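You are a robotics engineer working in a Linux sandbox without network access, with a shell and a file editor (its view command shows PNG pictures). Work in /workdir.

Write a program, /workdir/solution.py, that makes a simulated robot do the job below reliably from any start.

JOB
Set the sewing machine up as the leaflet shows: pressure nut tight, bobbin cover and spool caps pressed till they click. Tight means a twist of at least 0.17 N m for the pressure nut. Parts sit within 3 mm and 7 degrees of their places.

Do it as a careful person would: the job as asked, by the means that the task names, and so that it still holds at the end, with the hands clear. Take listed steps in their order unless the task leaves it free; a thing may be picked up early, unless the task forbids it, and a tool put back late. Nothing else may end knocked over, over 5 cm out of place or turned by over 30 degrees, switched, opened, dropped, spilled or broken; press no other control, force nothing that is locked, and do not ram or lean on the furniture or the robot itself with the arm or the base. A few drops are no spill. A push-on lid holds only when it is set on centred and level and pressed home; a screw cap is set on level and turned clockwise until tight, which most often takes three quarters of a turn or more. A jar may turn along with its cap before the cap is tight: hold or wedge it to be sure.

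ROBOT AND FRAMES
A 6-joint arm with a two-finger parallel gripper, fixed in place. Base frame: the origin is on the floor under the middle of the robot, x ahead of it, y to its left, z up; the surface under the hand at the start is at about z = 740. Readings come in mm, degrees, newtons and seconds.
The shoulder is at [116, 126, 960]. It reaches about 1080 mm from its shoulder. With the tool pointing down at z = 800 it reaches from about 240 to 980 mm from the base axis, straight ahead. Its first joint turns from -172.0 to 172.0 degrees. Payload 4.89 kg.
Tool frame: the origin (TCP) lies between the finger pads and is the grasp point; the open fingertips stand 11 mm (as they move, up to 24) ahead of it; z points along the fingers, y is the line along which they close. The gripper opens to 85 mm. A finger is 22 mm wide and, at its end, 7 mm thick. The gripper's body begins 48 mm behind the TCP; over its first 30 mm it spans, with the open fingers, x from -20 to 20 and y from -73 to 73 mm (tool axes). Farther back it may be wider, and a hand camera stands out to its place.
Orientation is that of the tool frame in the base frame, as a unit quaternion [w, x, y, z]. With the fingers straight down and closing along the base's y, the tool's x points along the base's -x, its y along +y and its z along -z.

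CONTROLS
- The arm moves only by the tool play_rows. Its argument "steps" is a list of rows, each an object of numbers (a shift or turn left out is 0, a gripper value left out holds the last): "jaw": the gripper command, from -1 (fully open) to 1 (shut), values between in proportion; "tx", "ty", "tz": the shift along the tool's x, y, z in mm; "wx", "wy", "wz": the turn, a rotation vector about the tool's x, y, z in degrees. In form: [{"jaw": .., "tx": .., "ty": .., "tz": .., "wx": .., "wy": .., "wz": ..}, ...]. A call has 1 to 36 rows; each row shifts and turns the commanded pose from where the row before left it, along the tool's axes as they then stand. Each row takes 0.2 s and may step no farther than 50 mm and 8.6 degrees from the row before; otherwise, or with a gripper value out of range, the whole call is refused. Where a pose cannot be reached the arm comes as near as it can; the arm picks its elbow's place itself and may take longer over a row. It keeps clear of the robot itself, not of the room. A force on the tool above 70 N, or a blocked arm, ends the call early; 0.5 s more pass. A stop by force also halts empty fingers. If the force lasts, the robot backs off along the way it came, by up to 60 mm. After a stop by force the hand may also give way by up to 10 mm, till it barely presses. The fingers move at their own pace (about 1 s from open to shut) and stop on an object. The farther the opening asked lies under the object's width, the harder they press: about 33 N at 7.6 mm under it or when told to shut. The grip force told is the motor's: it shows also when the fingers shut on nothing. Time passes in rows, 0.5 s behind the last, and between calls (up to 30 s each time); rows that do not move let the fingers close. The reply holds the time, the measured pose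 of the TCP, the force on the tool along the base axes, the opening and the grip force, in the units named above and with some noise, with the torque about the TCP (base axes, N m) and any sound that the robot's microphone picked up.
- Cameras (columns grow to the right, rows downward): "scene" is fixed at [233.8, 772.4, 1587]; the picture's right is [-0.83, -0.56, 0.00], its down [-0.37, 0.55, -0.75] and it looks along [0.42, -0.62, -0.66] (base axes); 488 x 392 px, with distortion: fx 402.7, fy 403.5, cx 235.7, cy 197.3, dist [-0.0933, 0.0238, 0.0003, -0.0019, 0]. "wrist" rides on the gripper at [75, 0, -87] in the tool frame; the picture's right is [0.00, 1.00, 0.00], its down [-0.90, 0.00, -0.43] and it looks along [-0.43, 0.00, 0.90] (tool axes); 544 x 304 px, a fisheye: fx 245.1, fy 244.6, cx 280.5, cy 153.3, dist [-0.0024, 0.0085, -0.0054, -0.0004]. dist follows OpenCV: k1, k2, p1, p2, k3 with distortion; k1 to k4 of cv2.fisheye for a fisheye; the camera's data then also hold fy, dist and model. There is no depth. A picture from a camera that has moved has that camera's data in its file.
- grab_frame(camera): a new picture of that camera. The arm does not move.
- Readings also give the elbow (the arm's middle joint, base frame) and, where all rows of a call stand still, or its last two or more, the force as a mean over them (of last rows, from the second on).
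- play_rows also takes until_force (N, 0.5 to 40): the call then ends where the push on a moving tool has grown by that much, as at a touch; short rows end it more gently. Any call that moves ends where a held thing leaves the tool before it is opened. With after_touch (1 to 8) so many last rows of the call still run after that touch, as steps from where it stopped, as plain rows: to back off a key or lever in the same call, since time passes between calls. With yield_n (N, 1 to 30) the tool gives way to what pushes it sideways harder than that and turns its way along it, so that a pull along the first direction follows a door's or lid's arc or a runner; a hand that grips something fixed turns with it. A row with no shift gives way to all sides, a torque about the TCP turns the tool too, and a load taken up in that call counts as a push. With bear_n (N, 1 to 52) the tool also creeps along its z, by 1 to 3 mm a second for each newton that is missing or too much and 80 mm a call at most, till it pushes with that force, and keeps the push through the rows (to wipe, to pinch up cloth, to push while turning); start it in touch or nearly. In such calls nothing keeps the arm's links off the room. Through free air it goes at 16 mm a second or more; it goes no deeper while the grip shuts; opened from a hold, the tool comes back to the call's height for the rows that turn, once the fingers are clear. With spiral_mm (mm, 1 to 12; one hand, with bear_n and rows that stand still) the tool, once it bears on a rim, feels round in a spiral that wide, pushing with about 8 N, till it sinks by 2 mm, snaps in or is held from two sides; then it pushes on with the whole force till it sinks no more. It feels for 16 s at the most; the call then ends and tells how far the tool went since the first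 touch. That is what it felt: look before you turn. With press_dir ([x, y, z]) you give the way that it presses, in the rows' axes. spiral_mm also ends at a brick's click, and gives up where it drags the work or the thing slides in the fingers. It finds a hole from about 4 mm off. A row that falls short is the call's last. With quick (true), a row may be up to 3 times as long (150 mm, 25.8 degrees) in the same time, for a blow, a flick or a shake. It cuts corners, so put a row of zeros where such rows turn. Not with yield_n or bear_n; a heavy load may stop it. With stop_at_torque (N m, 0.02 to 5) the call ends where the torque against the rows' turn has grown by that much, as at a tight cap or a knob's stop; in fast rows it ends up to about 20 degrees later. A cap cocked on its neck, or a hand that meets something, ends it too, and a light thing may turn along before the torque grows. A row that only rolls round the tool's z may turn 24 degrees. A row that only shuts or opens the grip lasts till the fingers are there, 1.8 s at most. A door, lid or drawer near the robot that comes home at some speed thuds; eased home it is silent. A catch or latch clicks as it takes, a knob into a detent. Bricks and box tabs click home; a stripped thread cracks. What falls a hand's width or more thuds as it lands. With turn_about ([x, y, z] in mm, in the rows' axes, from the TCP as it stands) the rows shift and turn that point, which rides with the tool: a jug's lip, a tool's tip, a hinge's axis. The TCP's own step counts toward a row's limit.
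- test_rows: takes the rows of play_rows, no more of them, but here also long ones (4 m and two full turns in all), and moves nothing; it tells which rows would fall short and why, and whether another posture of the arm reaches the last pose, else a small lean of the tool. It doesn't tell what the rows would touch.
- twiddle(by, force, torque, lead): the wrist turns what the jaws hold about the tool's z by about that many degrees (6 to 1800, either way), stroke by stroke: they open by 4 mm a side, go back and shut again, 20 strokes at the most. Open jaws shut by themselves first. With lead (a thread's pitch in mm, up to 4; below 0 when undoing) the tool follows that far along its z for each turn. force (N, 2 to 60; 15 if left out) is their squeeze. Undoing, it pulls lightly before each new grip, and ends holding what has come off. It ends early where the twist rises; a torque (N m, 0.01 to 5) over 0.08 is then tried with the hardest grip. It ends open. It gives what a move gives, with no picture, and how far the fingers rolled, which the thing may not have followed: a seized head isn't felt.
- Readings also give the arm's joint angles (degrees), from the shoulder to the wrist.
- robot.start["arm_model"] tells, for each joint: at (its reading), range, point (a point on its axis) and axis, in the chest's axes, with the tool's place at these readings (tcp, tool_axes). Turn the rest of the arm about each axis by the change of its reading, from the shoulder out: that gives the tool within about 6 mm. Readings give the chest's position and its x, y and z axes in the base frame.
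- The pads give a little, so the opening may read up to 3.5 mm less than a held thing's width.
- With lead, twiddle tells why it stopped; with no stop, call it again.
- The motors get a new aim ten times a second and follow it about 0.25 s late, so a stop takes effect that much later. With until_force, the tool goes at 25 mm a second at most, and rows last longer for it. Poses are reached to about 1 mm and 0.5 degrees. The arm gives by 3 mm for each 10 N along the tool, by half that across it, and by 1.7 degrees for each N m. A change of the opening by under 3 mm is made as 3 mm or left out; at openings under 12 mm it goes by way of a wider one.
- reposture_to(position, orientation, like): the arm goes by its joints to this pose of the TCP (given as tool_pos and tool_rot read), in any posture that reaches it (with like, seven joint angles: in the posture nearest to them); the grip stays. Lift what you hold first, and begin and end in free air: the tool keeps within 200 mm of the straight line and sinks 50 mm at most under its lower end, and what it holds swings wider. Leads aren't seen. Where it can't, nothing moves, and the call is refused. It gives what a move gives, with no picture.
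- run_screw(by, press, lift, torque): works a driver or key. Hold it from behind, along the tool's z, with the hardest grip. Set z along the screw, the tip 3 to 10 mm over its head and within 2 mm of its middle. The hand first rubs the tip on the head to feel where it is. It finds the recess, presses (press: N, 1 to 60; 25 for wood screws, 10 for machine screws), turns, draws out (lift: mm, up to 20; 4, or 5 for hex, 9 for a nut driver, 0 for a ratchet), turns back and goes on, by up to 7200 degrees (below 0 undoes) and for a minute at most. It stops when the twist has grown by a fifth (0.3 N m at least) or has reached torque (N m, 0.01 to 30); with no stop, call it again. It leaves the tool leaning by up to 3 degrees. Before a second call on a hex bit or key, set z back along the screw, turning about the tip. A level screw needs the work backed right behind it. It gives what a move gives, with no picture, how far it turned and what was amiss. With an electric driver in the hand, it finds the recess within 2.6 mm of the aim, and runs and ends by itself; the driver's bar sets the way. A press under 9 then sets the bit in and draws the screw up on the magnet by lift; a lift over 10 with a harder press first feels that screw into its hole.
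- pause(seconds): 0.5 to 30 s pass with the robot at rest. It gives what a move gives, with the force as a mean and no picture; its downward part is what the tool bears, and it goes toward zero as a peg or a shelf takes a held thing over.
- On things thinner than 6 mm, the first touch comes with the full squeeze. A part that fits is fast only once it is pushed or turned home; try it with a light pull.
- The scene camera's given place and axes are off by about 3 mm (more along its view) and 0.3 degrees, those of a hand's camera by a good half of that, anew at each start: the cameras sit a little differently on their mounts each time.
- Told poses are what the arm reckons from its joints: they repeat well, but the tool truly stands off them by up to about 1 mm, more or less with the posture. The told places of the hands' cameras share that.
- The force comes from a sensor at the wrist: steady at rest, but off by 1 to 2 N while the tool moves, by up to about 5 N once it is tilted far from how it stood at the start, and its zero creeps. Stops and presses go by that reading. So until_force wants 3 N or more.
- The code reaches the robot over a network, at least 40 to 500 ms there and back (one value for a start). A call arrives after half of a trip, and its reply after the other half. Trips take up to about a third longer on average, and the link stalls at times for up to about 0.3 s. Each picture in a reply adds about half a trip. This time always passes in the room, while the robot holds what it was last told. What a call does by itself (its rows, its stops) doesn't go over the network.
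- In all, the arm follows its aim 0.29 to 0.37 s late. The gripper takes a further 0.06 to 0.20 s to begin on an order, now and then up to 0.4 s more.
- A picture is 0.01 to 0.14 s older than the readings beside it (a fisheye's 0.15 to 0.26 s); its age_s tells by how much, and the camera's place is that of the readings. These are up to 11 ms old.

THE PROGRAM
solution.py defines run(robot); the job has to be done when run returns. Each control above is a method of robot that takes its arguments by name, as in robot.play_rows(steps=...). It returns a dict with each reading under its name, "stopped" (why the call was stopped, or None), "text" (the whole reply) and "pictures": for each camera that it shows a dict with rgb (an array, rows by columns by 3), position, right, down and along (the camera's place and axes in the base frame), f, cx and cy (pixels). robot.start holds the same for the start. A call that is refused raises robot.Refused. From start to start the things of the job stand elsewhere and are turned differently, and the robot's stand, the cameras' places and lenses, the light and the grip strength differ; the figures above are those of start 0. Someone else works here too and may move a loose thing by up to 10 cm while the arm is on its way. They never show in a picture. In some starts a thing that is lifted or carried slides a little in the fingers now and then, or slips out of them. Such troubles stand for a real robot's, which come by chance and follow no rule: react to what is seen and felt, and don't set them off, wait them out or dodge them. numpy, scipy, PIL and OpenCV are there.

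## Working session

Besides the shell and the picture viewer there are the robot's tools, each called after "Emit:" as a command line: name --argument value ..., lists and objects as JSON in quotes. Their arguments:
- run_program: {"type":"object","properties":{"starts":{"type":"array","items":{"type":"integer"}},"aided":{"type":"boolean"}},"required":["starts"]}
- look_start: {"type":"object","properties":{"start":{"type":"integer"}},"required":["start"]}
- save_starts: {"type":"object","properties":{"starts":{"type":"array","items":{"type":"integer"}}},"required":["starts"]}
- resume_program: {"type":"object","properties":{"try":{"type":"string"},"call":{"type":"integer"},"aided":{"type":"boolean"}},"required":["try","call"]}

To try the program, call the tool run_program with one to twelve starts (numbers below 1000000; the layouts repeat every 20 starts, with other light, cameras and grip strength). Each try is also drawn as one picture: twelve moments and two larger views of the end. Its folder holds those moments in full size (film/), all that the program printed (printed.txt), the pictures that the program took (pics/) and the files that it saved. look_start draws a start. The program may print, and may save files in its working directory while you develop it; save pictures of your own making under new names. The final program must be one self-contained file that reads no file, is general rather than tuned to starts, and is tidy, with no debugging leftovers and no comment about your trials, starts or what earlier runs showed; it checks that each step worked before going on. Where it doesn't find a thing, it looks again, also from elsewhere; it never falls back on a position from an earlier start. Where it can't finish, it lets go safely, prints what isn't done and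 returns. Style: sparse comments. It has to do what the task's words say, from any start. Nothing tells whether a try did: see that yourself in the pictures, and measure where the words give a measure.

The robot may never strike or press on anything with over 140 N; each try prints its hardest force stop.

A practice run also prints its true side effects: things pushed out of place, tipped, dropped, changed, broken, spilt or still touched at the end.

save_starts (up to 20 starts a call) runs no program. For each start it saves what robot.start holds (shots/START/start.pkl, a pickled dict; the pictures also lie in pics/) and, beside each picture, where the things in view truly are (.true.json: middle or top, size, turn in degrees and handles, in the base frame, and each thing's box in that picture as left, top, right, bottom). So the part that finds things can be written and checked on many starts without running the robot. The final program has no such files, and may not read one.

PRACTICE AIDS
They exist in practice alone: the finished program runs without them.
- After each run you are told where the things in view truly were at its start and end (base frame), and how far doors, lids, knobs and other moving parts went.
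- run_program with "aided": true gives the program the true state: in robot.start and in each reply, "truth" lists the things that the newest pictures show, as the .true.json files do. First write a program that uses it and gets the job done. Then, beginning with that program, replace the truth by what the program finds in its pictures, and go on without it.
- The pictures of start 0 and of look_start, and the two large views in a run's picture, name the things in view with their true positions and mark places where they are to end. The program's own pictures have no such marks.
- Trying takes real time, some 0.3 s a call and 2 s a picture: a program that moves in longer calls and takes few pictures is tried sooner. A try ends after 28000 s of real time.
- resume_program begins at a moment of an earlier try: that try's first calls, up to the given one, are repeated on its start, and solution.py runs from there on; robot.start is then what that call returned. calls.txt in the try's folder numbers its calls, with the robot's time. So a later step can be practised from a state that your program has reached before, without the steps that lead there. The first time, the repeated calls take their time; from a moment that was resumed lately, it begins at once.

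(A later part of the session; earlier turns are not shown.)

```bash
cd /workdir && cat src/arm.py src/plan.py
```

```text
# ---------------------------------------------------------------- the arm

GIVE = 0.4  # mm that the arm yields for each newton


class Setback(Exception):
    """A step went wrong in a way that another attempt may mend."""


class Missing(Setback):
    """A part is nowhere to be seen."""


class Links:
    """Where the arm's links lie for a tool pose, elbow up and wrist outward."""

    def __init__(self, start):
        model = start["arm_model"]
        point, axis = np.array(model["point"]), np.array(model["axis"])
        self.chest = Pose(start["chest position"], np.array(start["chest axes"]).T)
        self.base = np.array([*point[0, :2], point[1, 2]])
        self.sideways = (point - self.base) @ axis[1]
        flat = point - np.outer(self.sideways, axis[1])
        self.upper, self.fore = norm(flat[3] - flat[1]), norm(flat[4] - flat[3])
        self.wrist = abs((point[6] - point[5]) @ axis[5])
        self.hand = abs((model["tcp"] - point[5]) @ axis[6])

    def solve(self, pose):
        """The tool's heading by its joints, the slack to their limits, and spheres on the links; None out of reach."""
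        tool = self.chest.inverse @ pose
        hub = tool.p - self.hand * tool.axis - self.base
        if norm(hub[:2]) < 250:
            return None
        bearing = np.arctan2(hub[1], hub[0]) - np.arcsin(self.sideways[5] / norm(hub[:2]))
        out, side, _ = turned(UP * bearing).T
        forward = unit(np.cross(tool.axis, side))
        inner = hub - self.wrist * forward
        reach = np.hypot(inner @ out, inner[2])
        roll = np.degrees(np.arctan2(tool.R[:, 1] @ forward, -tool.R[:, 0] @ forward))
        slack = min(self.upper + self.fore - 10 - reach, reach - 205, 166 - abs(roll), 100 * (0.8 - abs(tool.axis @ side)))
        if slack < -9:
            return None
        rise = np.arctan2(inner[2], inner @ out) + np.arccos(
            (self.upper ** 2 + reach ** 2 - self.fore ** 2) / (2 * self.upper * reach))
        elbow = self.upper * (np.cos(rise) * out + np.sin(rise) * UP) + self.sideways[3] * side
        outer = inner + (self.sideways[4] - self.sideways[5]) * side
        limbs = [(elbow, outer + 12 * unit(outer - elbow), 18, 64), (outer, inner, 7, 51),
                 (inner - 22 * forward, hub + 8 * forward, 7, 51), (hub - 22 * tool.axis, hub + 40 * tool.axis, 4, 51),
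                 (elbow, elbow + 150 * side, 5, 85)]
        spheres, radii = joined((a + np.outer(np.arange(n) / (n - 1), b - a), [r] * n) for a, b, n, r in limbs)
        return np.degrees(bearing) - roll, slack, self.chest(spheres + self.base), radii

    def between(self, a, b, step, turn=8.0):
        """Poses from a (left out) to b, turning the way that the last joint allows."""
        ends = []
        for pose in a, b:
            lean = swing(-pose.axis)
            x = turned(-lean) @ pose.R[:, 0]
            yaw = np.degrees(np.arctan2(-x[1], -x[0]))
            solved = self.solve(pose)
            near = solved[0] if solved else np.degrees(np.arctan2(pose.p[1], pose.p[0])) - 12
            ends.append(np.array([*pose.p, *lean, near + (yaw - near + 180) % 360 - 180]))
        change = ends[1] - ends[0]
        count = int(max(norm(change[:3]) / step, (np.degrees(norm(change[3:6])) + abs(change[6])) / turn)) + 1
        return [Pose(s[:3], turned(s[3:6]) @ down(s[6])) for s in np.linspace(*ends, count + 1)[1:]]


class Arm:
    def __init__(self, robot):
        self.robot = robot
        self.links = Links(robot.start)
        self.sounds = ""
        self.read(robot.start)
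        self.aim = self.pose
        self.jaw = -1.0
        camera = View(robot.start["pictures"]["wrist"])
        mount = self.pose.inverse @ Pose(camera.pos, camera.axes)
        self.mount = MOUNT if max(mount.gap(MOUNT)) < 1.5 else mount

    def read(self, reply):
        self.reply = reply
        self.pose = Pose(reply["tool_pos"], Rotation.from_quat(np.roll(reply["tool_rot"], -1)).as_matrix())
        self.opening = int(np.clip(round(reply["grip_width"]), 0, 85))
        self.force = np.array(reply["contact_force"])
        self.sounds += str(reply.get("heard", ""))
        LOG("reply", self, reply)  # DEV
        return reply["stopped"]

    def rows(self, poses):
        changes = [a.inverse @ b for a, b in zip([self.aim] + poses, poses)]
        rows = [[*change.p, *Rotation.from_matrix(change.R).as_rotvec(degrees=True), self.jaw] for change in changes]
        return [dict(zip(("tx", "ty", "tz", "wx", "wy", "wz", "jaw"), map(float, row))) for row in rows]

    def play(self, poses, **options):
        """Run through the poses, a row each; returns why it stopped early, or None."""
        for begin in range(0, len(poses), 36):
            batch = poses[begin:begin + 36]
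            stopped = self.read(self.robot.play_rows(steps=self.rows(batch), **options))
            self.aim = batch[-1]
            off, askew = self.aim.gap(self.pose)
            if stopped or off > 4 + 0.5 * norm(self.force) or askew > 3:
                self.aim = self.pose
                return stopped or "the arm fell short"
        return None

    def through(self, waypoints, step, turn):
        return [pose for a, b in zip([self.aim] + waypoints, waypoints) for pose in self.links.between(a, b, step, turn) + [b]]

    def reaches(self, waypoints):
        LOG("call")  # DEV
        return "would fall short" not in self.robot.test_rows(steps=self.rows(self.through(waypoints, 120, 25)[:36]))["text"]

    def follow(self, waypoints, step=45, rest=2):
        stopped = self.play(self.through(waypoints, step, 8) + waypoints[-1:] * rest)
        if stopped:
            raise Setback(stopped)

    def shift(self, shift, step=12):
        self.follow([self.aim + shift], step, 0)

    def feel(self, shift, force, step):
        """Move straight until the push has grown by the force; returns whether it has."""
        stopped = self.play(self.links.between(self.aim, self.aim + shift, step), until_force=force)
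        if stopped and "force" not in stopped:
            raise Setback(stopped)
        return bool(stopped)

    def bear(self, force, rows, **options):
        """Push straight down with the force, then ease off."""
        self.read(self.robot.play_rows(steps=[{"jaw": self.jaw}] * rows, bear_n=force,
                                       press_dir=(-UP @ self.aim.R).tolist(), **options))
        self.aim = self.pose + -UP * GIVE * max(self.force[2], 0)
        self.play([self.pose] * 2)

    def open_to(self, opening, wait=True):
        self.jaw = float(np.clip(1 - opening / 42.5, -1, 1))
        if wait:
            self.read(self.robot.play_rows(steps=[{"jaw": self.jaw}] * 2))

    def look(self):
        """A hand-camera picture; its camera also tells the tool's pose more finely than the readings do."""
        reply = self.robot.grab_frame(camera="wrist")
        view = Picture(reply["pictures"]["wrist"])
        view.tool, view.opening = view.told @ self.mount.inverse, self.opening
        self.aim = view.tool
        LOG("look", self, reply)  # DEV
        return view


# ---------------------------------------------------------------- planning

STANDOFF, HOVER = 42, 22


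@dataclass(eq=False)
class Plan:
    take: Pose  # the tool at the grasp
    held: Part  # the part in the tool's frame
    opening: float
    direct: bool  # on to the seat, or first to a free spot for a better grip

    @property
    def standoff(self):
        return self.take + -STANDOFF * self.take.axis


class World(Scene):
    """How the arm gets round what stands there."""

    def __init__(self, board, links):
        super().__init__(board)
        self.links = links
        self.failed = []

    def seat(self, step, z, spin=90):
        return self.machine @ Pose((*step.at, z), rot(UP, spin))

    def room(self, tool, opening, target=None, held=None, fine=1):
        """Room to spare round the arm in mm, below 0 where it would touch; room at the fingertips counts fine times."""
        solved = self.links.solve(tool)
        if solved is None:
            return -99.0
        points, keep = hand_points(round(opening))
        spheres = [(tool(points), keep), solved[2:]]
        if held:
            spheres.append(((tool @ held.pose)(held.kind.solid.hull), np.ones(len(held.kind.solid.hull))))
        points, keep = joined(spheres)
        flat = self.board.local(points)
        clutter = 25 * ((abs(flat[:, :2]) > MAT.high[:2] + 60).any(1) & (keep > 1))
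        if (flat[:, 2] - keep - clutter).min() < TABLE_Z or BOARD.clearance(flat, keep, 1.0).min() < 0:
            return -1.0
        gaps = np.minimum(LEAFLET.clearance(self.leaflet.local(points), keep + 6),
                          MACHINE.clearance(self.machine.local(points), keep))
        for part in self.parts:
            near = norm(points - part.middle) - keep < 60
            if near.any():
                gap = part.kind.solid.distance(part.pose.local(points[near])) - keep[near]
                if part is not target:
                    gaps[near] = np.minimum(gaps[near], gap - (0 if part.seated else 1.5))
                elif gap.min() < 0:
                    return gap.min()
        return min((gaps * np.where(keep > 1, 1, fine)).min(), solved[1])

    def route(self, start, goal, opening, held=None):
        """Ways from start to goal, as lists of waypoints."""
        ends = [self.room(pose, opening, held=held) for pose in (start, goal)]

        def clear(a, b):
            for pose in self.links.between(a, b, 18, 12):
                wanted = min(12, *[min(room, 12) - 2 + 0.08 * max(norm(pose.p - end.p) - 40, 0)
                                   for room, end in zip(ends, (start, goal))])
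                if self.room(pose, opening, held=held) < max(wanted, min(ends[0] - 2, 0)):
                    return False
            return True

        def climb(pose, z):
            rise = max(z - pose.p[2], 0)
            inward = unit((self.links.chest(self.links.base) - pose.p) * [1, 1, 0])
            upright = turned(-swing(-pose.axis)) @ pose.R
            for pull, R in product((0, 70, 150, -70), (upright, pose.R)):
                top = Pose(pose.p + UP * rise + inward * pull, R)
                if self.room(top, opening, held=held) > 10:
                    for bend in [pose + UP * min(rise, z) for z in (rise, 100, 30)] + [pose + -30 * pose.axis]:
                        if clear(pose, bend) and clear(bend, top):
                            return [bend, top]
            return None

        if ends[1] < 0:
            return
        if norm((start.p - goal.p)[:2]) < 160 and clear(start, goal):
            yield [goal]
        for height in 120, 215, 300, 350, 410:
            up = climb(start, self.board.p[2] + height)
            back = up and climb(goal, self.board.p[2] + height)
            if back and clear(up[1], back[1]):
                way = [start, *up, *back[::-1], goal]
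                yield [b for a, b in zip(way, way[1:]) if max(a.gap(b)) > 0.01]

    def awkwardness(self, tool):
        """A cost for leaning and for twisting the wrist; infinite out of reach and where it went wrong before."""
        solved = self.links.solve(tool)
        if solved is None or solved[1] < 4 or any(off < 60 and askew < 12 for off, askew in map(tool.gap, self.failed)):
            return np.inf
        return 0.7 * angle(tool.axis, -UP) + abs(solved[0] - np.degrees(np.arctan2(tool.p[1], tool.p[0]))) / 15

    def viewpoints(self, point, headings, heights):
        """Tool poses that show the point from nearby, the best first."""
        for height, pitch, heading in product(heights, (0, 18, -18, 35, -35), headings):
            R = self.board.R @ down(heading) @ rot(LEFT, -pitch)
            tool = Pose(point - R[:, 2] * height, R)
            eye = self.machine.local(tool(MOUNT.p))
            if (self.awkwardness(tool) < np.inf and self.room(tool, 85) > 10
                    and MACHINE.hit(eye, self.machine.local([point]) - eye) > 0.9):
                yield tool

    def delivery(self, held, goals, rise, target=None):
        """The goal that a held part is lowered to and left at most easily, with its cost; (inf, None) if none."""
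        options = [(cost + self.awkwardness(goal @ held.pose.inverse + rise * UP), goal) for cost, goal in goals]
        best = np.inf, None
        for cost, goal in sorted(options, key=first):
            if cost >= best[0]:
                break
            tool, room = goal @ held.pose.inverse, 10
            for z in spaced(0, rise, 25):
                room = min(room, self.room(tool + z * UP, held.kind.width + 8, target, fine=8)) if room >= 0 else room
            if room >= 0:
                best = min(best, (cost + 3 * (10 - room), goal), key=first)
        return best

    def to_seat(self, held, step, target=None):
        spins = range(0, 360, 15) if step.kind.round else (90, 270)
        return self.delivery(held, [(0, self.seat(step, step.release, spin)) for spin in spins],
                             step.entry - step.release + HOVER, target)

    def to_free_spot(self, held, near, target=None):
        """A place on the mat to stand a held part on; failing that, to lay it on its side."""
        kind = held.kind
        spots = self.board(level_grid(100, 390, 26).reshape(-1, 3))
        flat = self.board.local(spots)
        free = np.min([MACHINE.distance(self.machine.local(spots)) - 25, 880 - norm(spots[:, :2]),
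                       *[piece.distance(flat) for piece in BOARD.pieces[1:]],
                       *[part.kind.solid.distance(part.pose.local(spots)) for part in self.parts if part is not target]], 0)
        costs = norm(spots - near) / 30 + np.maximum(kind.radius + 32 - free, 0)
        best = [k for k in np.argsort(costs) if free[k] > kind.radius + 8][:4]
        stances = [np.eye(3)] + [rot(LEFT, tilt) for tilt in (90, -90) if kind not in (COVER, FELT, CAP)]
        for R in stances[kind is PIN:]:
            foot = Pose(-UP * (kind.solid.hull @ R[2]).min() - R[:, 2] * [1, 1, 0] * kind.height / 2, R)
            goals = [(costs[k], Pose(spots[k], rot(UP, spin)) @ foot) for k, spin in product(best, range(0, 360, 30))]
            cost, goal = self.delivery(held, goals, HOVER, target)
            if goal:
                return cost + 2 * angle(R[:, 2], UP), goal
        return np.inf, None

    def plan(self, part, step, like=None):
        """The easiest way to take a part toward its seat, or None."""
        kind, options = part.kind, []
        tilt = angle(part.pose.axis, UP)
        poses = [part.pose, kind.flipped(part.pose)] if kind.reversible else [part.pose]
        # Of a part that has toppled off the mat, the end toward the mat is its foot.
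        poses.sort(key=lambda pose: MAT.distance(self.board.local(pose.p) * [1, 1, 0]) - 100 * pose.axis[2])
        pitches = 0, 11, -11, 20, -20, 30, -30, 45, -45, 60, -60, 75, -75, 90, -90, 135, -135
        for (rank, (height, depth)), pitch in product(enumerate(kind.holds), pitches):
            R = down(0) @ rot(LEFT, -pitch)
            grip = Pose(height * UP - (fingertip(kind.width) - depth) * R[:, 2], R)
            held = Part(kind, grip.inverse)
            for (flip, pose), spin in product(enumerate(poses), range(0, 360, 15 if kind.round else 180)):
                take = pose @ Pose(R=rot(UP, spin)) @ grip
                if take.axis[2] < -0.6 and (pose.axis[2] > -0.5 or not kind.reversible):
                    cost = 0.8 * abs(pitch) + 8 * rank + 90 * flip + self.awkwardness(take)
                    cost += 60 * abs(take.R[2, 1]) + (like is not None and 10 * (take.gap(like.take)[1] > 7))
                    options.append((cost, take, held, abs(pitch) <= kind.max_pitch and (tilt + 4) % 90 < 8))

        @lru_cache(None)
        def onward(held, direct):
            cost = self.to_seat(held, step, part)[0] if direct else np.inf
            return (cost, True) if cost < np.inf else (70 + self.to_free_spot(held, part.middle, part)[0], False)

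        best = np.inf, None
        for cost, take, held, direct in sorted(options, key=first):
            if cost >= best[0]:
                break
            for extra in 14, 7:
                room = 10
                for back in 0, STANDOFF / 2, STANDOFF:
                    if room >= 0:
                        room = min(room, self.room(take + -back * take.axis, kind.width + extra, part, fine=3))
                if room >= 0 and self.room(take, kind.width + 3, part) >= 0 and self.room(take + 25 * UP, kind.width + 3, part) >= 0:
                    further, direct = onward(held, direct)
                    total = cost + further + 3 * (10 - room) + 2 * (14 - extra)
                    best = min(best, (total, Plan(take, held, kind.width + extra, direct)), key=first)
                    break
        return best[1]
```

```bash
cd /workdir && cat src/job.py src/devlog.py t_plan.py mods.py dev.py
```

```text
# ---------------------------------------------------------------- the job

TIGHT = 0.25
# Tool positions over the board, with a heading and a pitch.
SURVEY = [(-60, 320, 215, 0, 0), (70, 320, 215, 0, 0), (60, 90, 300, -90, 0), (8, 20, 290, -90, 25),
          (8, -10, 290, 0, -20), (8, -70, 290, 0, 25), (8, -60, 290, 90, 0), (70, -130, 300, 90, 0),
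          (90, -350, 215, 0, 0), (-60, -350, 215, 0, 0), (-115, 0, 215, 0, 0)]


class Job:
    def __init__(self, robot):
        self.robot = robot
        self.arm = Arm(robot)
        self.correction = Pose()
        self.world = self.mat = self.held = None
        self.last_seen = {}

    def blinds(self, view):
        things = [(fingers(view.opening), view.tool)]
        if self.world:
            things += [(MACHINE, self.world.machine)] + [(p.kind.solid, p.pose) for p in self.world.parts if p.seated]
        return things

    def look(self):
        view = self.arm.look()
        view.correct(self.correction)
        view.hide(self.blinds(view))
        if self.mat is not None:
            view.paint(self.mat)
        return view

    def go(self, tool, opening=None):
        """Move to a pose by a clear way; returns whether there is one."""
        widest = max(self.arm.opening, opening or 0)
        for way in self.world.route(self.arm.aim, tool, widest, self.held):
            if self.arm.reaches(way):
                if opening is not None:
                    self.arm.open_to(opening, wait=False)
                self.arm.follow(way, 35 if self.held else 45)
                return True
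        if opening is not None and abs(self.arm.opening - opening) > 3:
            if opening < widest:
                self.arm.open_to(opening)
            if self.go(tool):
                self.arm.open_to(opening)
                return True
        LOG("no way", self.world.board.local(tool.p))  # DEV
        return False

    def reach(self, tool, opening=None):
        if not self.go(tool, opening):
            self.world.failed.append(tool)
            raise Setback("the arm found no clear way")

    def look_at(self, point, heading=0, heights=(70, 105, 150, 220, 300)):
        headings = [heading + turn for turn in sorted(range(-150, 181, 30), key=abs)]
        for tool in islice(self.world.viewpoints(point, headings, heights), 0, 40, 4):
            if self.go(tool, 85):
                return self.look()
        return None

    def spot_board(self):
        scene = [Picture(self.robot.start["pictures"]["scene"])]
        home = self.arm.aim
        for bearing in None, 0, -50, 50:
            if bearing is not None:
                self.arm.follow([Pose(rot(UP, bearing) @ [600, 0, max(home.p[2], 1180)], down(bearing))])
                scene = [Picture(self.robot.grab_frame(camera="scene")["pictures"]["scene"])]
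            board = find_board(scene + [self.look()], 750)
            if board:
                yield board
                yield board @ Pose(R=rot(UP, 180))

    def survey(self):
        """Find the board, the machine, the leaflet and the parts, and calibrate the hand camera on them."""
        for board in self.spot_board():
            world = self.world = World(board, self.arm.links)
            views = []
            for *position, heading, pitch in SURVEY:
                tool = world.board @ Pose(position, down(heading) @ rot(LEFT, -pitch))
                nearby = (tool + out * unit(tool.p * [1, 1, 0]) + up * UP
                          for out, up in product((0, -40, 40, -80, 80, -130, -180), (0, 50)))
                if any(world.room(pose, 85) > 10 and self.go(pose, 85) for pose in nearby):
                    views.append(self.look())
                    if len(views) <= 2:
                        world.board = fit(views, BOARD, world.board, (15, 15, 1, 0.01, 0.01, 2), (16, 8, 4))
                        world.machine = fit(views, MACHINE, world.board, (15, 15, 0.1, 0.01, 0.01, 2), (16, 8, 4))
            if len(views) < 6:
                continue
            self.correction, world.board, world.machine = calibrate(views, world.board, world.machine)
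            LOG("calibrated", VEC(self.correction), VEC(world.board), VEC(world.machine), agreement(views, MACHINE, world.machine))  # DEV
            if agreement(views, MACHINE, world.machine) > 0.5:
                self.mat = mat_colour(views, world.board)
                LOG("save", "cal", ([(p.p, p.R) for p in (self.correction, world.board, world.machine)], self.mat, self.robot.start))  # DEV
                for view in views:
                    view.paint(self.mat)
                world.find_leaflet(views[:3])
                world.take_stock([step.kind for step in STEPS], views)
                for part in world.parts:  # DEV
                    LOG("part", "stock", part)  # DEV
                return
        raise Setback("the sewing machine wasn't found")

    def guesses(self, kind):
        """Where a part may be: as noted, and then as seen on a sweep that begins where it was last."""
        world = self.world
        yield from sorted((p for p in world.parts if p.kind is kind and not p.seated), key=by_score, reverse=True)
        origin = world.support(self.last_seen.get(kind, world.board.p))
        spots = world.support(world.board([(x, y, 0) for x, y in product((-130, 130, 300), range(-540, 541, 180))]))
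        views = []
        for spot in [origin, *sorted(spots, key=lambda spot: norm(spot - origin) + 2 * MAT.distance(world.board.local(spot)))]:
            view = self.look_at(spot + 10 * UP, heights=(130, 200, 300))
            if view:
                views.append(view)
                found = world.search(kind, views, spot, (190, 190), 8, thorough=True)
                yield from (part for part in found[:2] if part.score > 0.8 * kind.convincing)

    def approach(self, part, step):
        """Bring the open hand before a part that two close pictures agree on; None if it isn't there."""
        world, kind = self.world, part.kind
        views, plan = [], None
        for _ in range(7):
            world.parts = [other for other in world.parts if other is not part] + [part]
            plan = world.plan(part, step, plan)
            if len(views) == 2:
                if plan is None:
                    raise Setback(f"the hand can't get at the {kind.name}")
                if max(plan.standoff.gap(self.arm.aim)) < 7:
                    return part, plan
            if views and plan:
                self.reach(plan.standoff, plan.opening)
                view = self.look()
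            else:
                x, y, _ = -(plan.take if plan else self.arm.aim).R[:, 0] @ world.board.R
                heading = np.degrees(np.arctan2(y, x))
                view = self.look_at(part.middle + UP * max(kind.height / 2 - 10, 0), heading - np.copysign(70, heading))
            world.parts.remove(part)
            if view is None:
                return None
            views = [view] + views[:1]
            found = world.search(kind, views, part.middle, (22, 22), 2, thorough=True)
            if not found or min(found[0].score, likeness([view], kind.solid, found[0].pose)[0] + 0.1) < 0.8 * kind.convincing:
                LOG("not there", *[f.score for f in found])  # DEV
                views = [view]
                found = world.search(kind, views, part.middle, (130, 130), 6, thorough=True)
            if not found or found[0].score < kind.convincing * (1 if len(views) == 2 else 0.65):
                return None
            part = found[0]
            LOG("part", "seen", part)  # DEV
            self.last_seen[kind] = part.middle
            world.parts.append(part)
            world.refresh(view, part)
        raise Setback(f"the {kind.name} didn't stay in one place")

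    def check_grip(self):
        kind, reply = self.held.kind, self.arm.reply
        if not kind.width - 4.5 < reply["grip_width"] < kind.width + 2.5 or reply["grip_force"] < 4:
            raise Setback(f"the {kind.name} isn't in the fingers")

    def pick(self, step):
        arm, kind = self.arm, step.kind
        part, plan = next(filter(None, (self.approach(guess, step) for guess in self.guesses(kind))), (None, None))
        if part is None:
            raise Missing(f"the {kind.name} wasn't found")
        LOG("plan", VEC(plan.held.pose), plan.opening, plan.direct, angle(plan.take.axis, -UP))  # DEV
        arm.follow([plan.standoff], rest=0)
        if abs(arm.opening - plan.opening) > 2:
            arm.open_to(plan.opening)
        if arm.feel(plan.take.p - arm.aim.p, 6, 3.5) and norm(arm.pose.p - plan.take.p) > 2:
            self.world.failed.append(plan.take)
            raise Setback(f"the fingers met something on the way to the {kind.name}")
        arm.open_to(kind.width - (8 if step.push > 20 else 5.5))
        self.held = copy.copy(plan.held)
        self.check_grip()
        self.world.parts.remove(part)
        arm.shift(25 * UP, 6)
        self.check_grip()
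        return plan.direct

    def see_held(self, view):
        """Measure how the part sits in the fingers."""
        kind, expected = self.held.kind, view.tool @ self.held.pose
        pivot = view.tool @ Pose((0, 0, fingertip(kind.width) - 4))
        upright = Pose(pivot.p, np.stack([np.cross(pivot.R[:, 1], UP), pivot.R[:, 1], UP], 1))
        options = []
        pose = fit([view], kind.solid, expected, (0.5, 0.02, 0.02, 0.02, 0.02, 0.02), (3, 2), upright)
        options.append(Part(kind, pose, likeness([view], kind.solid, pose)[0] - 0.02 * norm(pose.p - expected.p) ** 2))
        LOG("part", "held x", options[-1], (pose.p - expected.p) @ upright.R, likeness([view], kind.solid, expected))  # DEV
        slides = np.outer(np.arange(-2, 12), -UP)
        for pitch in 0, 0.1, -8, 8, -16, 16, -28, 28:
            pose = pivot @ Pose(R=rot(LEFT, pitch)) @ pivot.inverse @ expected
            pose += slides[likeness([view], kind.solid, pose, slides).argmax()]
            pose = fit([view], kind.solid, pose, (0.03, 0.02, 2, 0.02, 4 if pitch else 0.02, 0.02), (4, 3, 2), upright)
            options.append(Part(kind, pose, likeness([view], kind.solid, pose)[0] - (0.08 if pitch else 0.03)))
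        LOG("part", "held z", options[1], (options[1].pose.p - expected.p) @ upright.R)  # DEV
        LOG("part", "held r", max(options[2:], key=by_score))  # DEV
        best = max(options, key=by_score)
        if best.score > PLAUSIBLE:
            self.held.pose = view.tool.inverse @ best.pose

    def see_machine(self, view):
        world = self.world
        poses = [fit([view], MACHINE, world.machine, leeway, reaches) for leeway, reaches in
                 (((0.4, 0.4, 0.01, 0.002, 0.002, 0.02), (3, 2)), ((10, 10, 0.01, 0.002, 0.002, 3), (16, 8, 4, 2)))]
        still, moved = [agreement([view], MACHINE, pose) for pose in poses]
        LOG("machine", VEC(world.machine.inverse @ poses[0])[[0, 1, 5]], still, moved)  # DEV
        world.machine = poses[int(moved > still + 0.15)]

    def foot(self):
        """The held part's height over the mat."""
        return self.world.machine.local(self.arm.pose(self.held.pose.p))[2]

    def let_go(self, rise):
        part = Part(self.held.kind, self.arm.pose @ self.held.pose, 1)
        self.arm.open_to(part.kind.width + 8)
        self.held = None
        self.last_seen[part.kind] = part.middle
        self.arm.shift(rise * UP)
        return part

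    def put_down(self):
        _, goal = self.world.to_free_spot(self.held, self.arm.pose.p)
        if goal is None:
            raise Setback("there is no free spot on the mat")
        self.reach(goal @ self.held.pose.inverse + HOVER * UP)
        self.arm.feel(-(HOVER + 4) * UP, 3.5, 1.2)
        self.world.parts.append(self.let_go(STANDOFF))

    def line_up(self, step):
        """Hold the part over its seat; returns False if the grip doesn't allow that."""
        world = self.world
        for _ in range(3):
            _, goal = world.to_seat(self.held, step)
            if goal is None or angle(self.held.pose.axis, -UP) > step.kind.max_pitch + 12:
                return False
            over = world.machine.inverse @ goal + (step.entry - step.release + HOVER) * UP
            self.reach(world.machine @ over @ self.held.pose.inverse)
            self.check_grip()
            view = self.look()
            self.see_held(view)
            view.hide(self.blinds(view) + [(step.kind.solid, view.tool @ self.held.pose)])
            self.see_machine(view)
            tool = world.machine @ over @ self.held.pose.inverse
            if tool.gap(view.tool)[1] < 3:
                self.arm.follow([tool + (8 - HOVER) * UP], 8, 0)
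                return True
        return False

    def lower(self, step, search):
        """Feel the part into its seat; returns whether it went in."""
        arm = self.arm
        inside = max(step.entry - 4, step.release)
        touched = arm.feel((inside - step.entry - 8) * UP, 4, 1)
        if touched and search:
            arm.bear(10, 3, spiral_mm=3)
            touched = False
        if not touched and self.foot() > step.release + 0.7:
            arm.feel((step.release - self.foot()) * UP, 5, 2.5)
        LOG("lowered", self.foot())  # DEV
        if step.push and self.foot() < step.entry + 1.5:
            arm.feel((step.home - self.foot() - 2 - GIVE * step.push) * UP, step.push, 1.2)
            LOG("pushed", self.foot())  # DEV
        self.check_grip()
        return self.foot() < step.release + 2 or self.foot() < step.entry - 6

    def press(self, step, force):
        """Press on a part in its seat with the fingertips; returns how high it stands over its place."""
        opening = 10 if step.kind in (EMPTY_BOBBIN, FELT, *SPOOLS) else 0
        top = step.home + step.kind.height
        options = []
        for pitch, heading in product((0, 11, -11), range(0, 360, 15)):
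            R = down(heading) @ rot(LEFT, -pitch)
            tool = self.world.seat(step, top) @ Pose(UP * abs(pitch) / 8 - fingertip(opening) * R[:, 2], R)
            room = self.world.room(tool + 3 * UP, opening, fine=8)
            options.append((self.world.awkwardness(tool) - 3 * min(room, 8) + 1000 * (room < 0), tool))
        _, tool = min(options, key=first)
        rise = max(step.entry - top, 0) + 16
        self.reach(tool + rise * UP, opening)
        self.arm.open_to(opening)
        if self.arm.feel(-(rise + 4) * UP, 4, 1.5):
            self.arm.bear(force, 12)
        proud = (self.arm.pose.p - tool.p)[2]
        LOG("pressed", proud)  # DEV
        self.arm.shift((rise + HOVER) * UP)
        return proud

    def see_seated(self, step):
        """How high the part stands over its place; None if it isn't seen there."""
        rises = np.arange(-1, step.entry - step.home + 4, 0.5)
        pose, views = self.world.seat(step, step.home), []
        for heading in -90 if step.at == RACE else 0, -50:
            view = self.look_at(pose(UP * step.kind.height), heading, (55, 80, 110, 150))
            if view:
                self.see_machine(view)
                views.append(view)
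                pose = self.world.seat(step, step.home)
                scores = likeness(views, step.kind.solid, pose, np.outer(rises, UP))
                LOG("part", "seated", Part(step.kind, pose, scores.max()), rises[scores.argmax()])  # DEV
                if scores.max() > 0.7 * step.kind.convincing and rises[scores.argmax()] < 2:
                    break
        return rises[scores.argmax()] if views and scores.max() > 0.5 * step.kind.convincing else None

    def tighten(self, step):
        for _ in range(8):
            self.arm.read(self.robot.twiddle(by=720, force=30, torque=TIGHT, lead=1))
            self.arm.aim = self.arm.pose
            LOG("twiddle", self.arm.reply["text"].replace("\n", " | "))  # DEV
            if self.arm.reply["stopped"]:
                return
        raise Setback("the nut doesn't come tight")

    def clicked(self):
        return "snap" in self.arm.sounds or "click" in self.arm.sounds

    def fit_part(self, step):
        """One go at a step; returns False if the part was only set down for a better grip."""
        if not self.pick(step):
            self.put_down()
            return False
        self.arm.sounds = ""
        for search in False, True, True:
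            if not self.line_up(step):
                break
            if self.lower(step, search):
                if step.kind is NUT:
                    self.tighten(step)
                self.let_go(max(step.entry - step.release, step.kind.height / 2) + 15)
                return True
            self.arm.shift((step.entry + HOVER - self.foot()) * UP, 6)
        self.put_down()
        return False

    def confirm(self, step):
        """Check that the part is home, pressing it there if need be."""
        for force in (40, 52) if step.clicks else ():
            if not self.clicked():
                self.press(step, force)
        if step.kind is PIN:
            proud = self.press(step, 40)
        else:
            proud = self.see_seated(step)
            if proud is not None and proud >= 2 and step.kind not in (SPRING, NUT):
                self.press(step, 45 if step.push else 12)
                proud = self.see_seated(step)
        if proud is None or abs(proud) > 2.5:
            raise Setback(f"the {step.kind.name} isn't in its place")
        if step.clicks and not self.clicked():
            print(f"The {step.kind.name} is pressed into its place, but no click was heard.")
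        self.world.parts.append(Part(step.kind, self.world.seat(step, step.home), 1, seated=True))

    def free_hand(self):
        """After a setback: set down what the hand still holds, and back away."""
        arm = self.arm
        arm.read(self.robot.pause(seconds=0.5))
        if self.held:
            self.last_seen[self.held.kind] = arm.pose.p
            if arm.reply["grip_force"] > 4 and arm.opening > 1 and self.foot() > 10:
                arm.shift(HOVER * UP, 6)
                return self.put_down()
            arm.open_to(max(arm.opening, self.held.kind.width) + 8)
            self.held = None
        if self.world.room(arm.aim, arm.opening) < 10:
            arm.shift(-30 * arm.aim.axis)

    def do(self, step):
        self.world.failed.clear()
        for _ in range(8):
            try:
                if self.fit_part(step):
                    return self.confirm(step)
            except (Setback, self.robot.Refused) as setback:
                print(f"{step.kind.name}: {setback}")
                LOG("SETBACK", str(setback))  # DEV
                if isinstance(setback, Missing):
                    raise
                self.free_hand()
        raise Setback(f"the {step.kind.name} couldn't be fitted")

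    def withdraw(self):
        self.free_hand()
        any(self.go(self.world.board @ Pose((x, 0, 400), down(0)), 85) for x in (-100, -40, -160))


def run(robot):
    job, left = Job(robot), list(STEPS)
    try:
        job.survey()
        while left:
            LOG("STEP", left[0].kind.name)  # DEV
            job.do(left[0])
            left.pop(0)
    except (Setback, robot.Refused) as setback:
        print(f"Stopped: {setback}")
    try:
        if job.world:
            job.withdraw()
    except (Setback, robot.Refused) as setback:
        print(f"The hand couldn't withdraw: {setback}")
    print("Not done: " + ", ".join(step.kind.name for step in left) if left else "The sewing machine is set up.")


import pickle, time
_S = dict(n=0, calls=0, truth=None, file=None)
def _say(*a):
    if _S["file"] is None:
        _S["file"] = open("log.txt", "w", buffering=1)
    print(*a, file=_S["file"])
def LOG(what, arm=None, reply=None, *more):
    if what == "reply":
        _S["calls"] += 1
        extra = {k: v for k, v in reply.items() if k not in ("text", "truth", "pictures", "tool_pos", "tool_rot", "contact_force", "moment", "grip_width", "grip_force", "time", "joint angles", "elbow", "chest position", "chest axes", "arm_model", "stopped", "mean force") and "allow" not in k and "stopped in" not in k}
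        _say("   .%d t%.0f" % (_S["calls"] - 1, reply["time"]), reply["tool_pos"], "F", reply["contact_force"], "w", reply["grip_width"], reply["grip_force"], (reply["stopped"] or "").split("; the comm")[0].replace("the force on the tool changed by as much as was asked", "touch"), extra or "")
    elif what == "part":
        part = reply
        T = [t for t in _S["truth"] or [] if t["name"] == part.kind.name]
        t = min(T, key=lambda t: norm(part.middle - t["centre"]), default=None)
        _say("  >", arm, part.kind.name, part.middle.round(1), "tilt %.1f score %.2f" % (angle(part.pose.axis, UP), part.score), *[np.round(m, 2) for m in more], *(["TRUE off", (t["centre"] - part.middle).round(1), "tilt", t["tilt"]] if t else []))
    elif what == "save":
        pickle.dump(reply, open(arm + ".pkl", "wb"))
    elif what == "call":
        _S["calls"] += 1
    elif what == "look":
        _S["calls"] += 1
        _S["n"] += 1
        _S["truth"] = reply.get("truth")
        r = {k: v for k, v in arm.reply.items() if k not in ("pictures", "truth")}
        r["truth"] = reply.get("truth")
        pic = dict(list(reply["pictures"].values())[0])
        pic["rgb"] = cv2.imencode(".png", pic["rgb"])[1]
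        pickle.dump((r, pic), open("s%03d.pkl" % _S["n"], "wb"))
        _say("   pic", _S["n"], "cpu %.0f" % time.process_time())
    else:
        _say("  >", what, *[np.round(m, 2) if isinstance(m, (float, np.ndarray, tuple)) else m for m in (arm, reply, *more) if m is not None])
np.set_printoptions(suppress=True)
def VEC(p):
    return np.r_[p.p, Rotation.from_matrix(p.R).as_rotvec(degrees=True)]
from mods import *
import time,multiprocessing
def go(r):
    sc,vs=scene_of(r); s=st(r); w=World(sc.board,Links(s)); w.machine=sc.machine
    globals()['LOG']=lambda *a:None
    w.find_leaflet(vs[:3]); w.take_stock([s.kind for s in STEPS],vs); out=r[-2:]; t0=time.time()
    for step in STEPS:
        ps=[p for p in w.parts if p.kind is step.kind and not p.seated]
        out+=' '+ab(step.kind.name)
        if ps:
            p=ps[0]
            for k in range(3):
                pl=w.plan(p,step); w.parts.remove(p)
                if pl is None: out+='!NOPLAN'; break
                pitch=angle(pl.held.pose.axis,-UP); lean=angle(pl.take.axis,-UP)
                if pitch>1 or lean>1: out+='(p%.0f l%.0f)'%(pitch,lean)
                c,g=w.to_seat(pl.held,step) if pl.direct else w.to_free_spot(pl.held,p.middle)
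                top=g@pl.held.pose.inverse+UP*(HOVER+(step.entry-step.release)*pl.direct)
                if not next(w.route(pl.take+25*UP,top,step.kind.width,pl.held),None): out+='!NOROUTE'
                if pl.direct: break
                out+='>'; p=Part(p.kind,g); w.parts.append(p)
        else: out+='?'
        w.parts.append(Part(step.kind,w.seat(step,step.home),1,True))
    return out+' %.0fs'%(time.time()-t0)
with multiprocessing.Pool(2) as pool:
    for s in pool.imap(go,[r for r in RUNS if len(sys.argv)<2 or r[-2:] in sys.argv]): print(s)
from dev import *
def LOG(*a): print(*[np.round(x,2) if isinstance(x,(float,np.ndarray)) else x for x in a],end=' ')
for m in ('geo','shapes','vision','find','arm','plan'):
    exec(compile(open(f'/workdir/src/{m}.py').read(),m+'.py','exec'))
def P(f):
    v0=lp(f); v=Picture(v0.pic); v.r=v0.r; v.tool=v.told@MOUNT.inverse; v.opening=min(round(v0.r['grip_width']),85); return v
def true_board(r):
    for f in sorted(glob.glob(r+'/s[0-9]*.pkl')):
        for t in pickle.load(open(f,'rb'))[0]['truth'] or []:
            if t['name']=='sewing machine board': return Pose([*t['centre'][:2],750],rot(UP,t['yaw']+90))
def yaw(p): return np.degrees(np.arctan2(p.R[1,0],p.R[0,0]))
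def vec(p): return np.r_[p.p,Rotation.from_matrix(p.R).as_rotvec(degrees=True)]
def overlay(v,things,k=3):
    im=cv2.resize((255*(v.rgb/255.)**.7).astype(np.uint8),None,fx=k,fy=k,interpolation=cv2.INTER_CUBIC)
    for s,p in things:
        for q in Trace(v,s,p).pixels:
            q=np.round((q+.5)*k-.5).astype(int)
            if 0<=q[0]<im.shape[1] and 0<=q[1]<im.shape[0]: im[q[1]:q[1]+1+(k>3),q[0]:q[0]+1+(k>3)]=(255,0,255)
    return im
def dims(solid,obs,minn=60):
    """per-edge shifts that the pictures ask for"""
    G={}
    for v,p in obs:
        t=Trace(v,solid,p)
        if not len(t.points): continue
        o,w=t.steps(3); g,tr=matches(o,w,np.zeros(len(o)),1.3)
        q=p.local(t.points); tg=t.tangents@p.R; pl=t.pull@p.R
        for k,pc in enumerate(solid.painted):
            on=np.flatnonzero(abs(pc.distance(q))<1e-4 if isinstance(pc,Box) else pc.distance(q)<1e-4)
            for i in on:
                if isinstance(pc,Box):
                    a=[j for j in range(3) if abs(tg[i,j])<1e-6]
                    if len(a)<2: continue
                    key=(k,*[f"{'xyz'[j]}={q[i,j]+1e-6:.1f}" for j in a]); J=pl[i,a]
                else:
                    d=(q[i]-pc.at)*[1,1,0]; side=abs(tg[i,2])>.5
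                    key=(k,f"r={norm(d)+1e-6:.1f}",'side' if side else f"z={q[i,2]+1e-6:.1f}"); J=[pl[i]@unit(d),pl[i,2],pl[i,0],pl[i,1]]
                G.setdefault(key,[]).append([*J,g[i],tr[i]])
    for key in sorted(G):
        A=np.array(G[key]); J,g,w=A[:,:-2],A[:,-2],A[:,-1]
        if len(A)<minn: continue
        x=np.linalg.solve(J.T*w@J+3*np.eye(J.shape[1]),J.T*w@g)
        print('  ',*key,len(A),x,'trust %.2f rms %.2f'%(w.mean(),np.sqrt(w@(g-J@x)**2/w.sum())))
def calibrated(r,ns):
    c,b,m=[Pose(*x) for x in pickle.load(open('/workdir/cal.pkl','rb'))[r]]
    vs=[P(r+'/s%03d.pkl'%n) for n in ns]
    for v in vs: v.correct(c); v.hide([(fingers(v.opening),v.tool),(MACHINE,m)])
    return vs,b,m
KN={k.name:k for k in KINDS}
def true_pose(t,B):
    k=KN[t['name']]; c=np.array(t['centre']); q=B.local(c)
    out=B.R@(np.array([np.sign(q[0]),0,0]) if abs(q[0])-150>abs(q[1])-430 else np.array([0,np.sign(q[1]),0]))
    R=rot(np.cross(UP,out),t['tilt'])@rot(UP,t['yaw'])
    return Pose(c-R[:,2]*k.height/2,R)
def closeups(r):
    L=partlist(r); G={}
    for n,nm,p in L: G.setdefault((nm,tuple(p)),[]).append(n)
    for (nm,p),ns in G.items():
        vs,b,m=calibrated(r,ns)
        ts=[[t for t in v.r['truth'] if t['name']==nm and norm(np.array(t['centre'])-p)<3] for v in vs]
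        if all(ts): yield KN[nm],ts[0][0],vs,b,m,ns
def scene_of(r):
    vs,b,m=calibrated(r,range(1,12)); sc=Scene(b); sc.machine=m; sc.mat=mat_colour(vs,b)
    for v in vs: v.paint(sc.mat)
    return sc,vs
def ab(n): return ''.join(w[:2] for w in n.split())
import sys,json,pickle,glob,os
sys.path.insert(0,'/workdir/src')
from geo import *
np.set_printoptions(precision=2,suppress=True,linewidth=160)
def load(path):
    p=json.load(open(path.replace('.png','.json'))); p['rgb']=cv2.imread(path)[...,::-1].copy(); return View(p)
def tri(obs):
    A=np.zeros((3,3));b=np.zeros(3)
    for v,px in obs:
        d=v.rays(px);P=np.eye(3)-np.outer(d,d);A+=P;b+=P@v.pos
    x=np.linalg.solve(A,b)
    return x,[float(np.linalg.norm(v.project(x)-px).round(2)) for v,px in obs]
def sheet(ims,cols,out,scale=1,labels=None):
    ims=[cv2.resize(np.ascontiguousarray(i),None,fx=scale,fy=scale,interpolation=cv2.INTER_CUBIC if scale>1 else cv2.INTER_AREA) for i in ims]
    h=max(i.shape[0] for i in ims);w=max(i.shape[1] for i in ims)
    S=np.zeros((h*((len(ims)+cols-1)//cols),w*cols,3),np.uint8)
    for k,i in enumerate(ims):
        if i.ndim==2:i=np.dstack([i]*3)
        if labels: cv2.putText(i,str(labels[k]),(3,14),0,0.5,(255,255,0),1)
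        S[k//cols*h:k//cols*h+i.shape[0],k%cols*w:k%cols*w+i.shape[1]]=i
    cv2.imwrite(out,S[...,::-1])
def lp(f):
    r,p=pickle.load(open(f,'rb')); v=View(p); v.r=r; v.tp=np.array(r['tool_pos']); v.tR=Rotation.from_quat(np.roll(r['tool_rot'],-1)).as_matrix(); return v
def ortho(v,o,ex,ey,xr,yr,res,grid=10):
    X,Y=np.meshgrid(np.arange(xr[0],xr[1],res),np.arange(yr[0],yr[1],res))
    px=v.project(o+X[...,None]*np.array(ex)+Y[...,None]*np.array(ey)).astype(np.float32)
    im=cv2.remap(v.rgb,px[...,0],px[...,1],cv2.INTER_CUBIC)
    im=(255*(im/255.)**.7).astype(np.uint8)
    if grid:
        for x in range(int(np.ceil(xr[0]/grid))*grid,int(xr[1]),grid):
            for y in range(int(np.ceil(yr[0]/grid))*grid,int(yr[1]),grid):
                cv2.circle(im,(int(round((x-xr[0])/res)),int(round((y-yr[0])/res))),2 if x%(5*grid)==0 and y%(5*grid)==0 else 1,(255,0,0) if x==0 or y==0 else (0,255,255),-1)
    return im
def lp(f):
    r,p=pickle.load(open(f,'rb'))
    if p['rgb'].ndim<3: p['rgb']=cv2.imdecode(p['rgb'],1)
    v=View(p); v.r=r; v.pic=p; v.tp=np.array(r['tool_pos']); v.tR=Rotation.from_quat(np.roll(r['tool_rot'],-1)).as_matrix(); return v
RUNS=sorted(glob.glob('/workdir/runs/009_start*')+glob.glob('/workdir/runs/011_start*'))
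def st(r): return pickle.load(open(r+'/start.pkl','rb'))
def pics(r): return [lp(f) for f in sorted(glob.glob(r+'/s[0-9]*.pkl'))]
def partlist(r):
    f=r+'/log.txt' if os.path.exists(r+'/log.txt') else r+'/printed.txt'
    out=[]
    for l in open(f):
        if l.startswith('PART'):
            a,b=l.split('|'); a=a.split(); out.append((int(a[1]),' '.join(a[2:]),np.array(b.split(),float)))
    return out
def crop(v,p,half,im=None):
    c=v.project(p); im=v.rgb if im is None else im
    k=im.shape[0]/v.rgb.shape[0]
    return cv2.getRectSubPix(im,(int(2*half*k),)*2,(float(round(c[0])*k),float(round(c[1])*k)))
```

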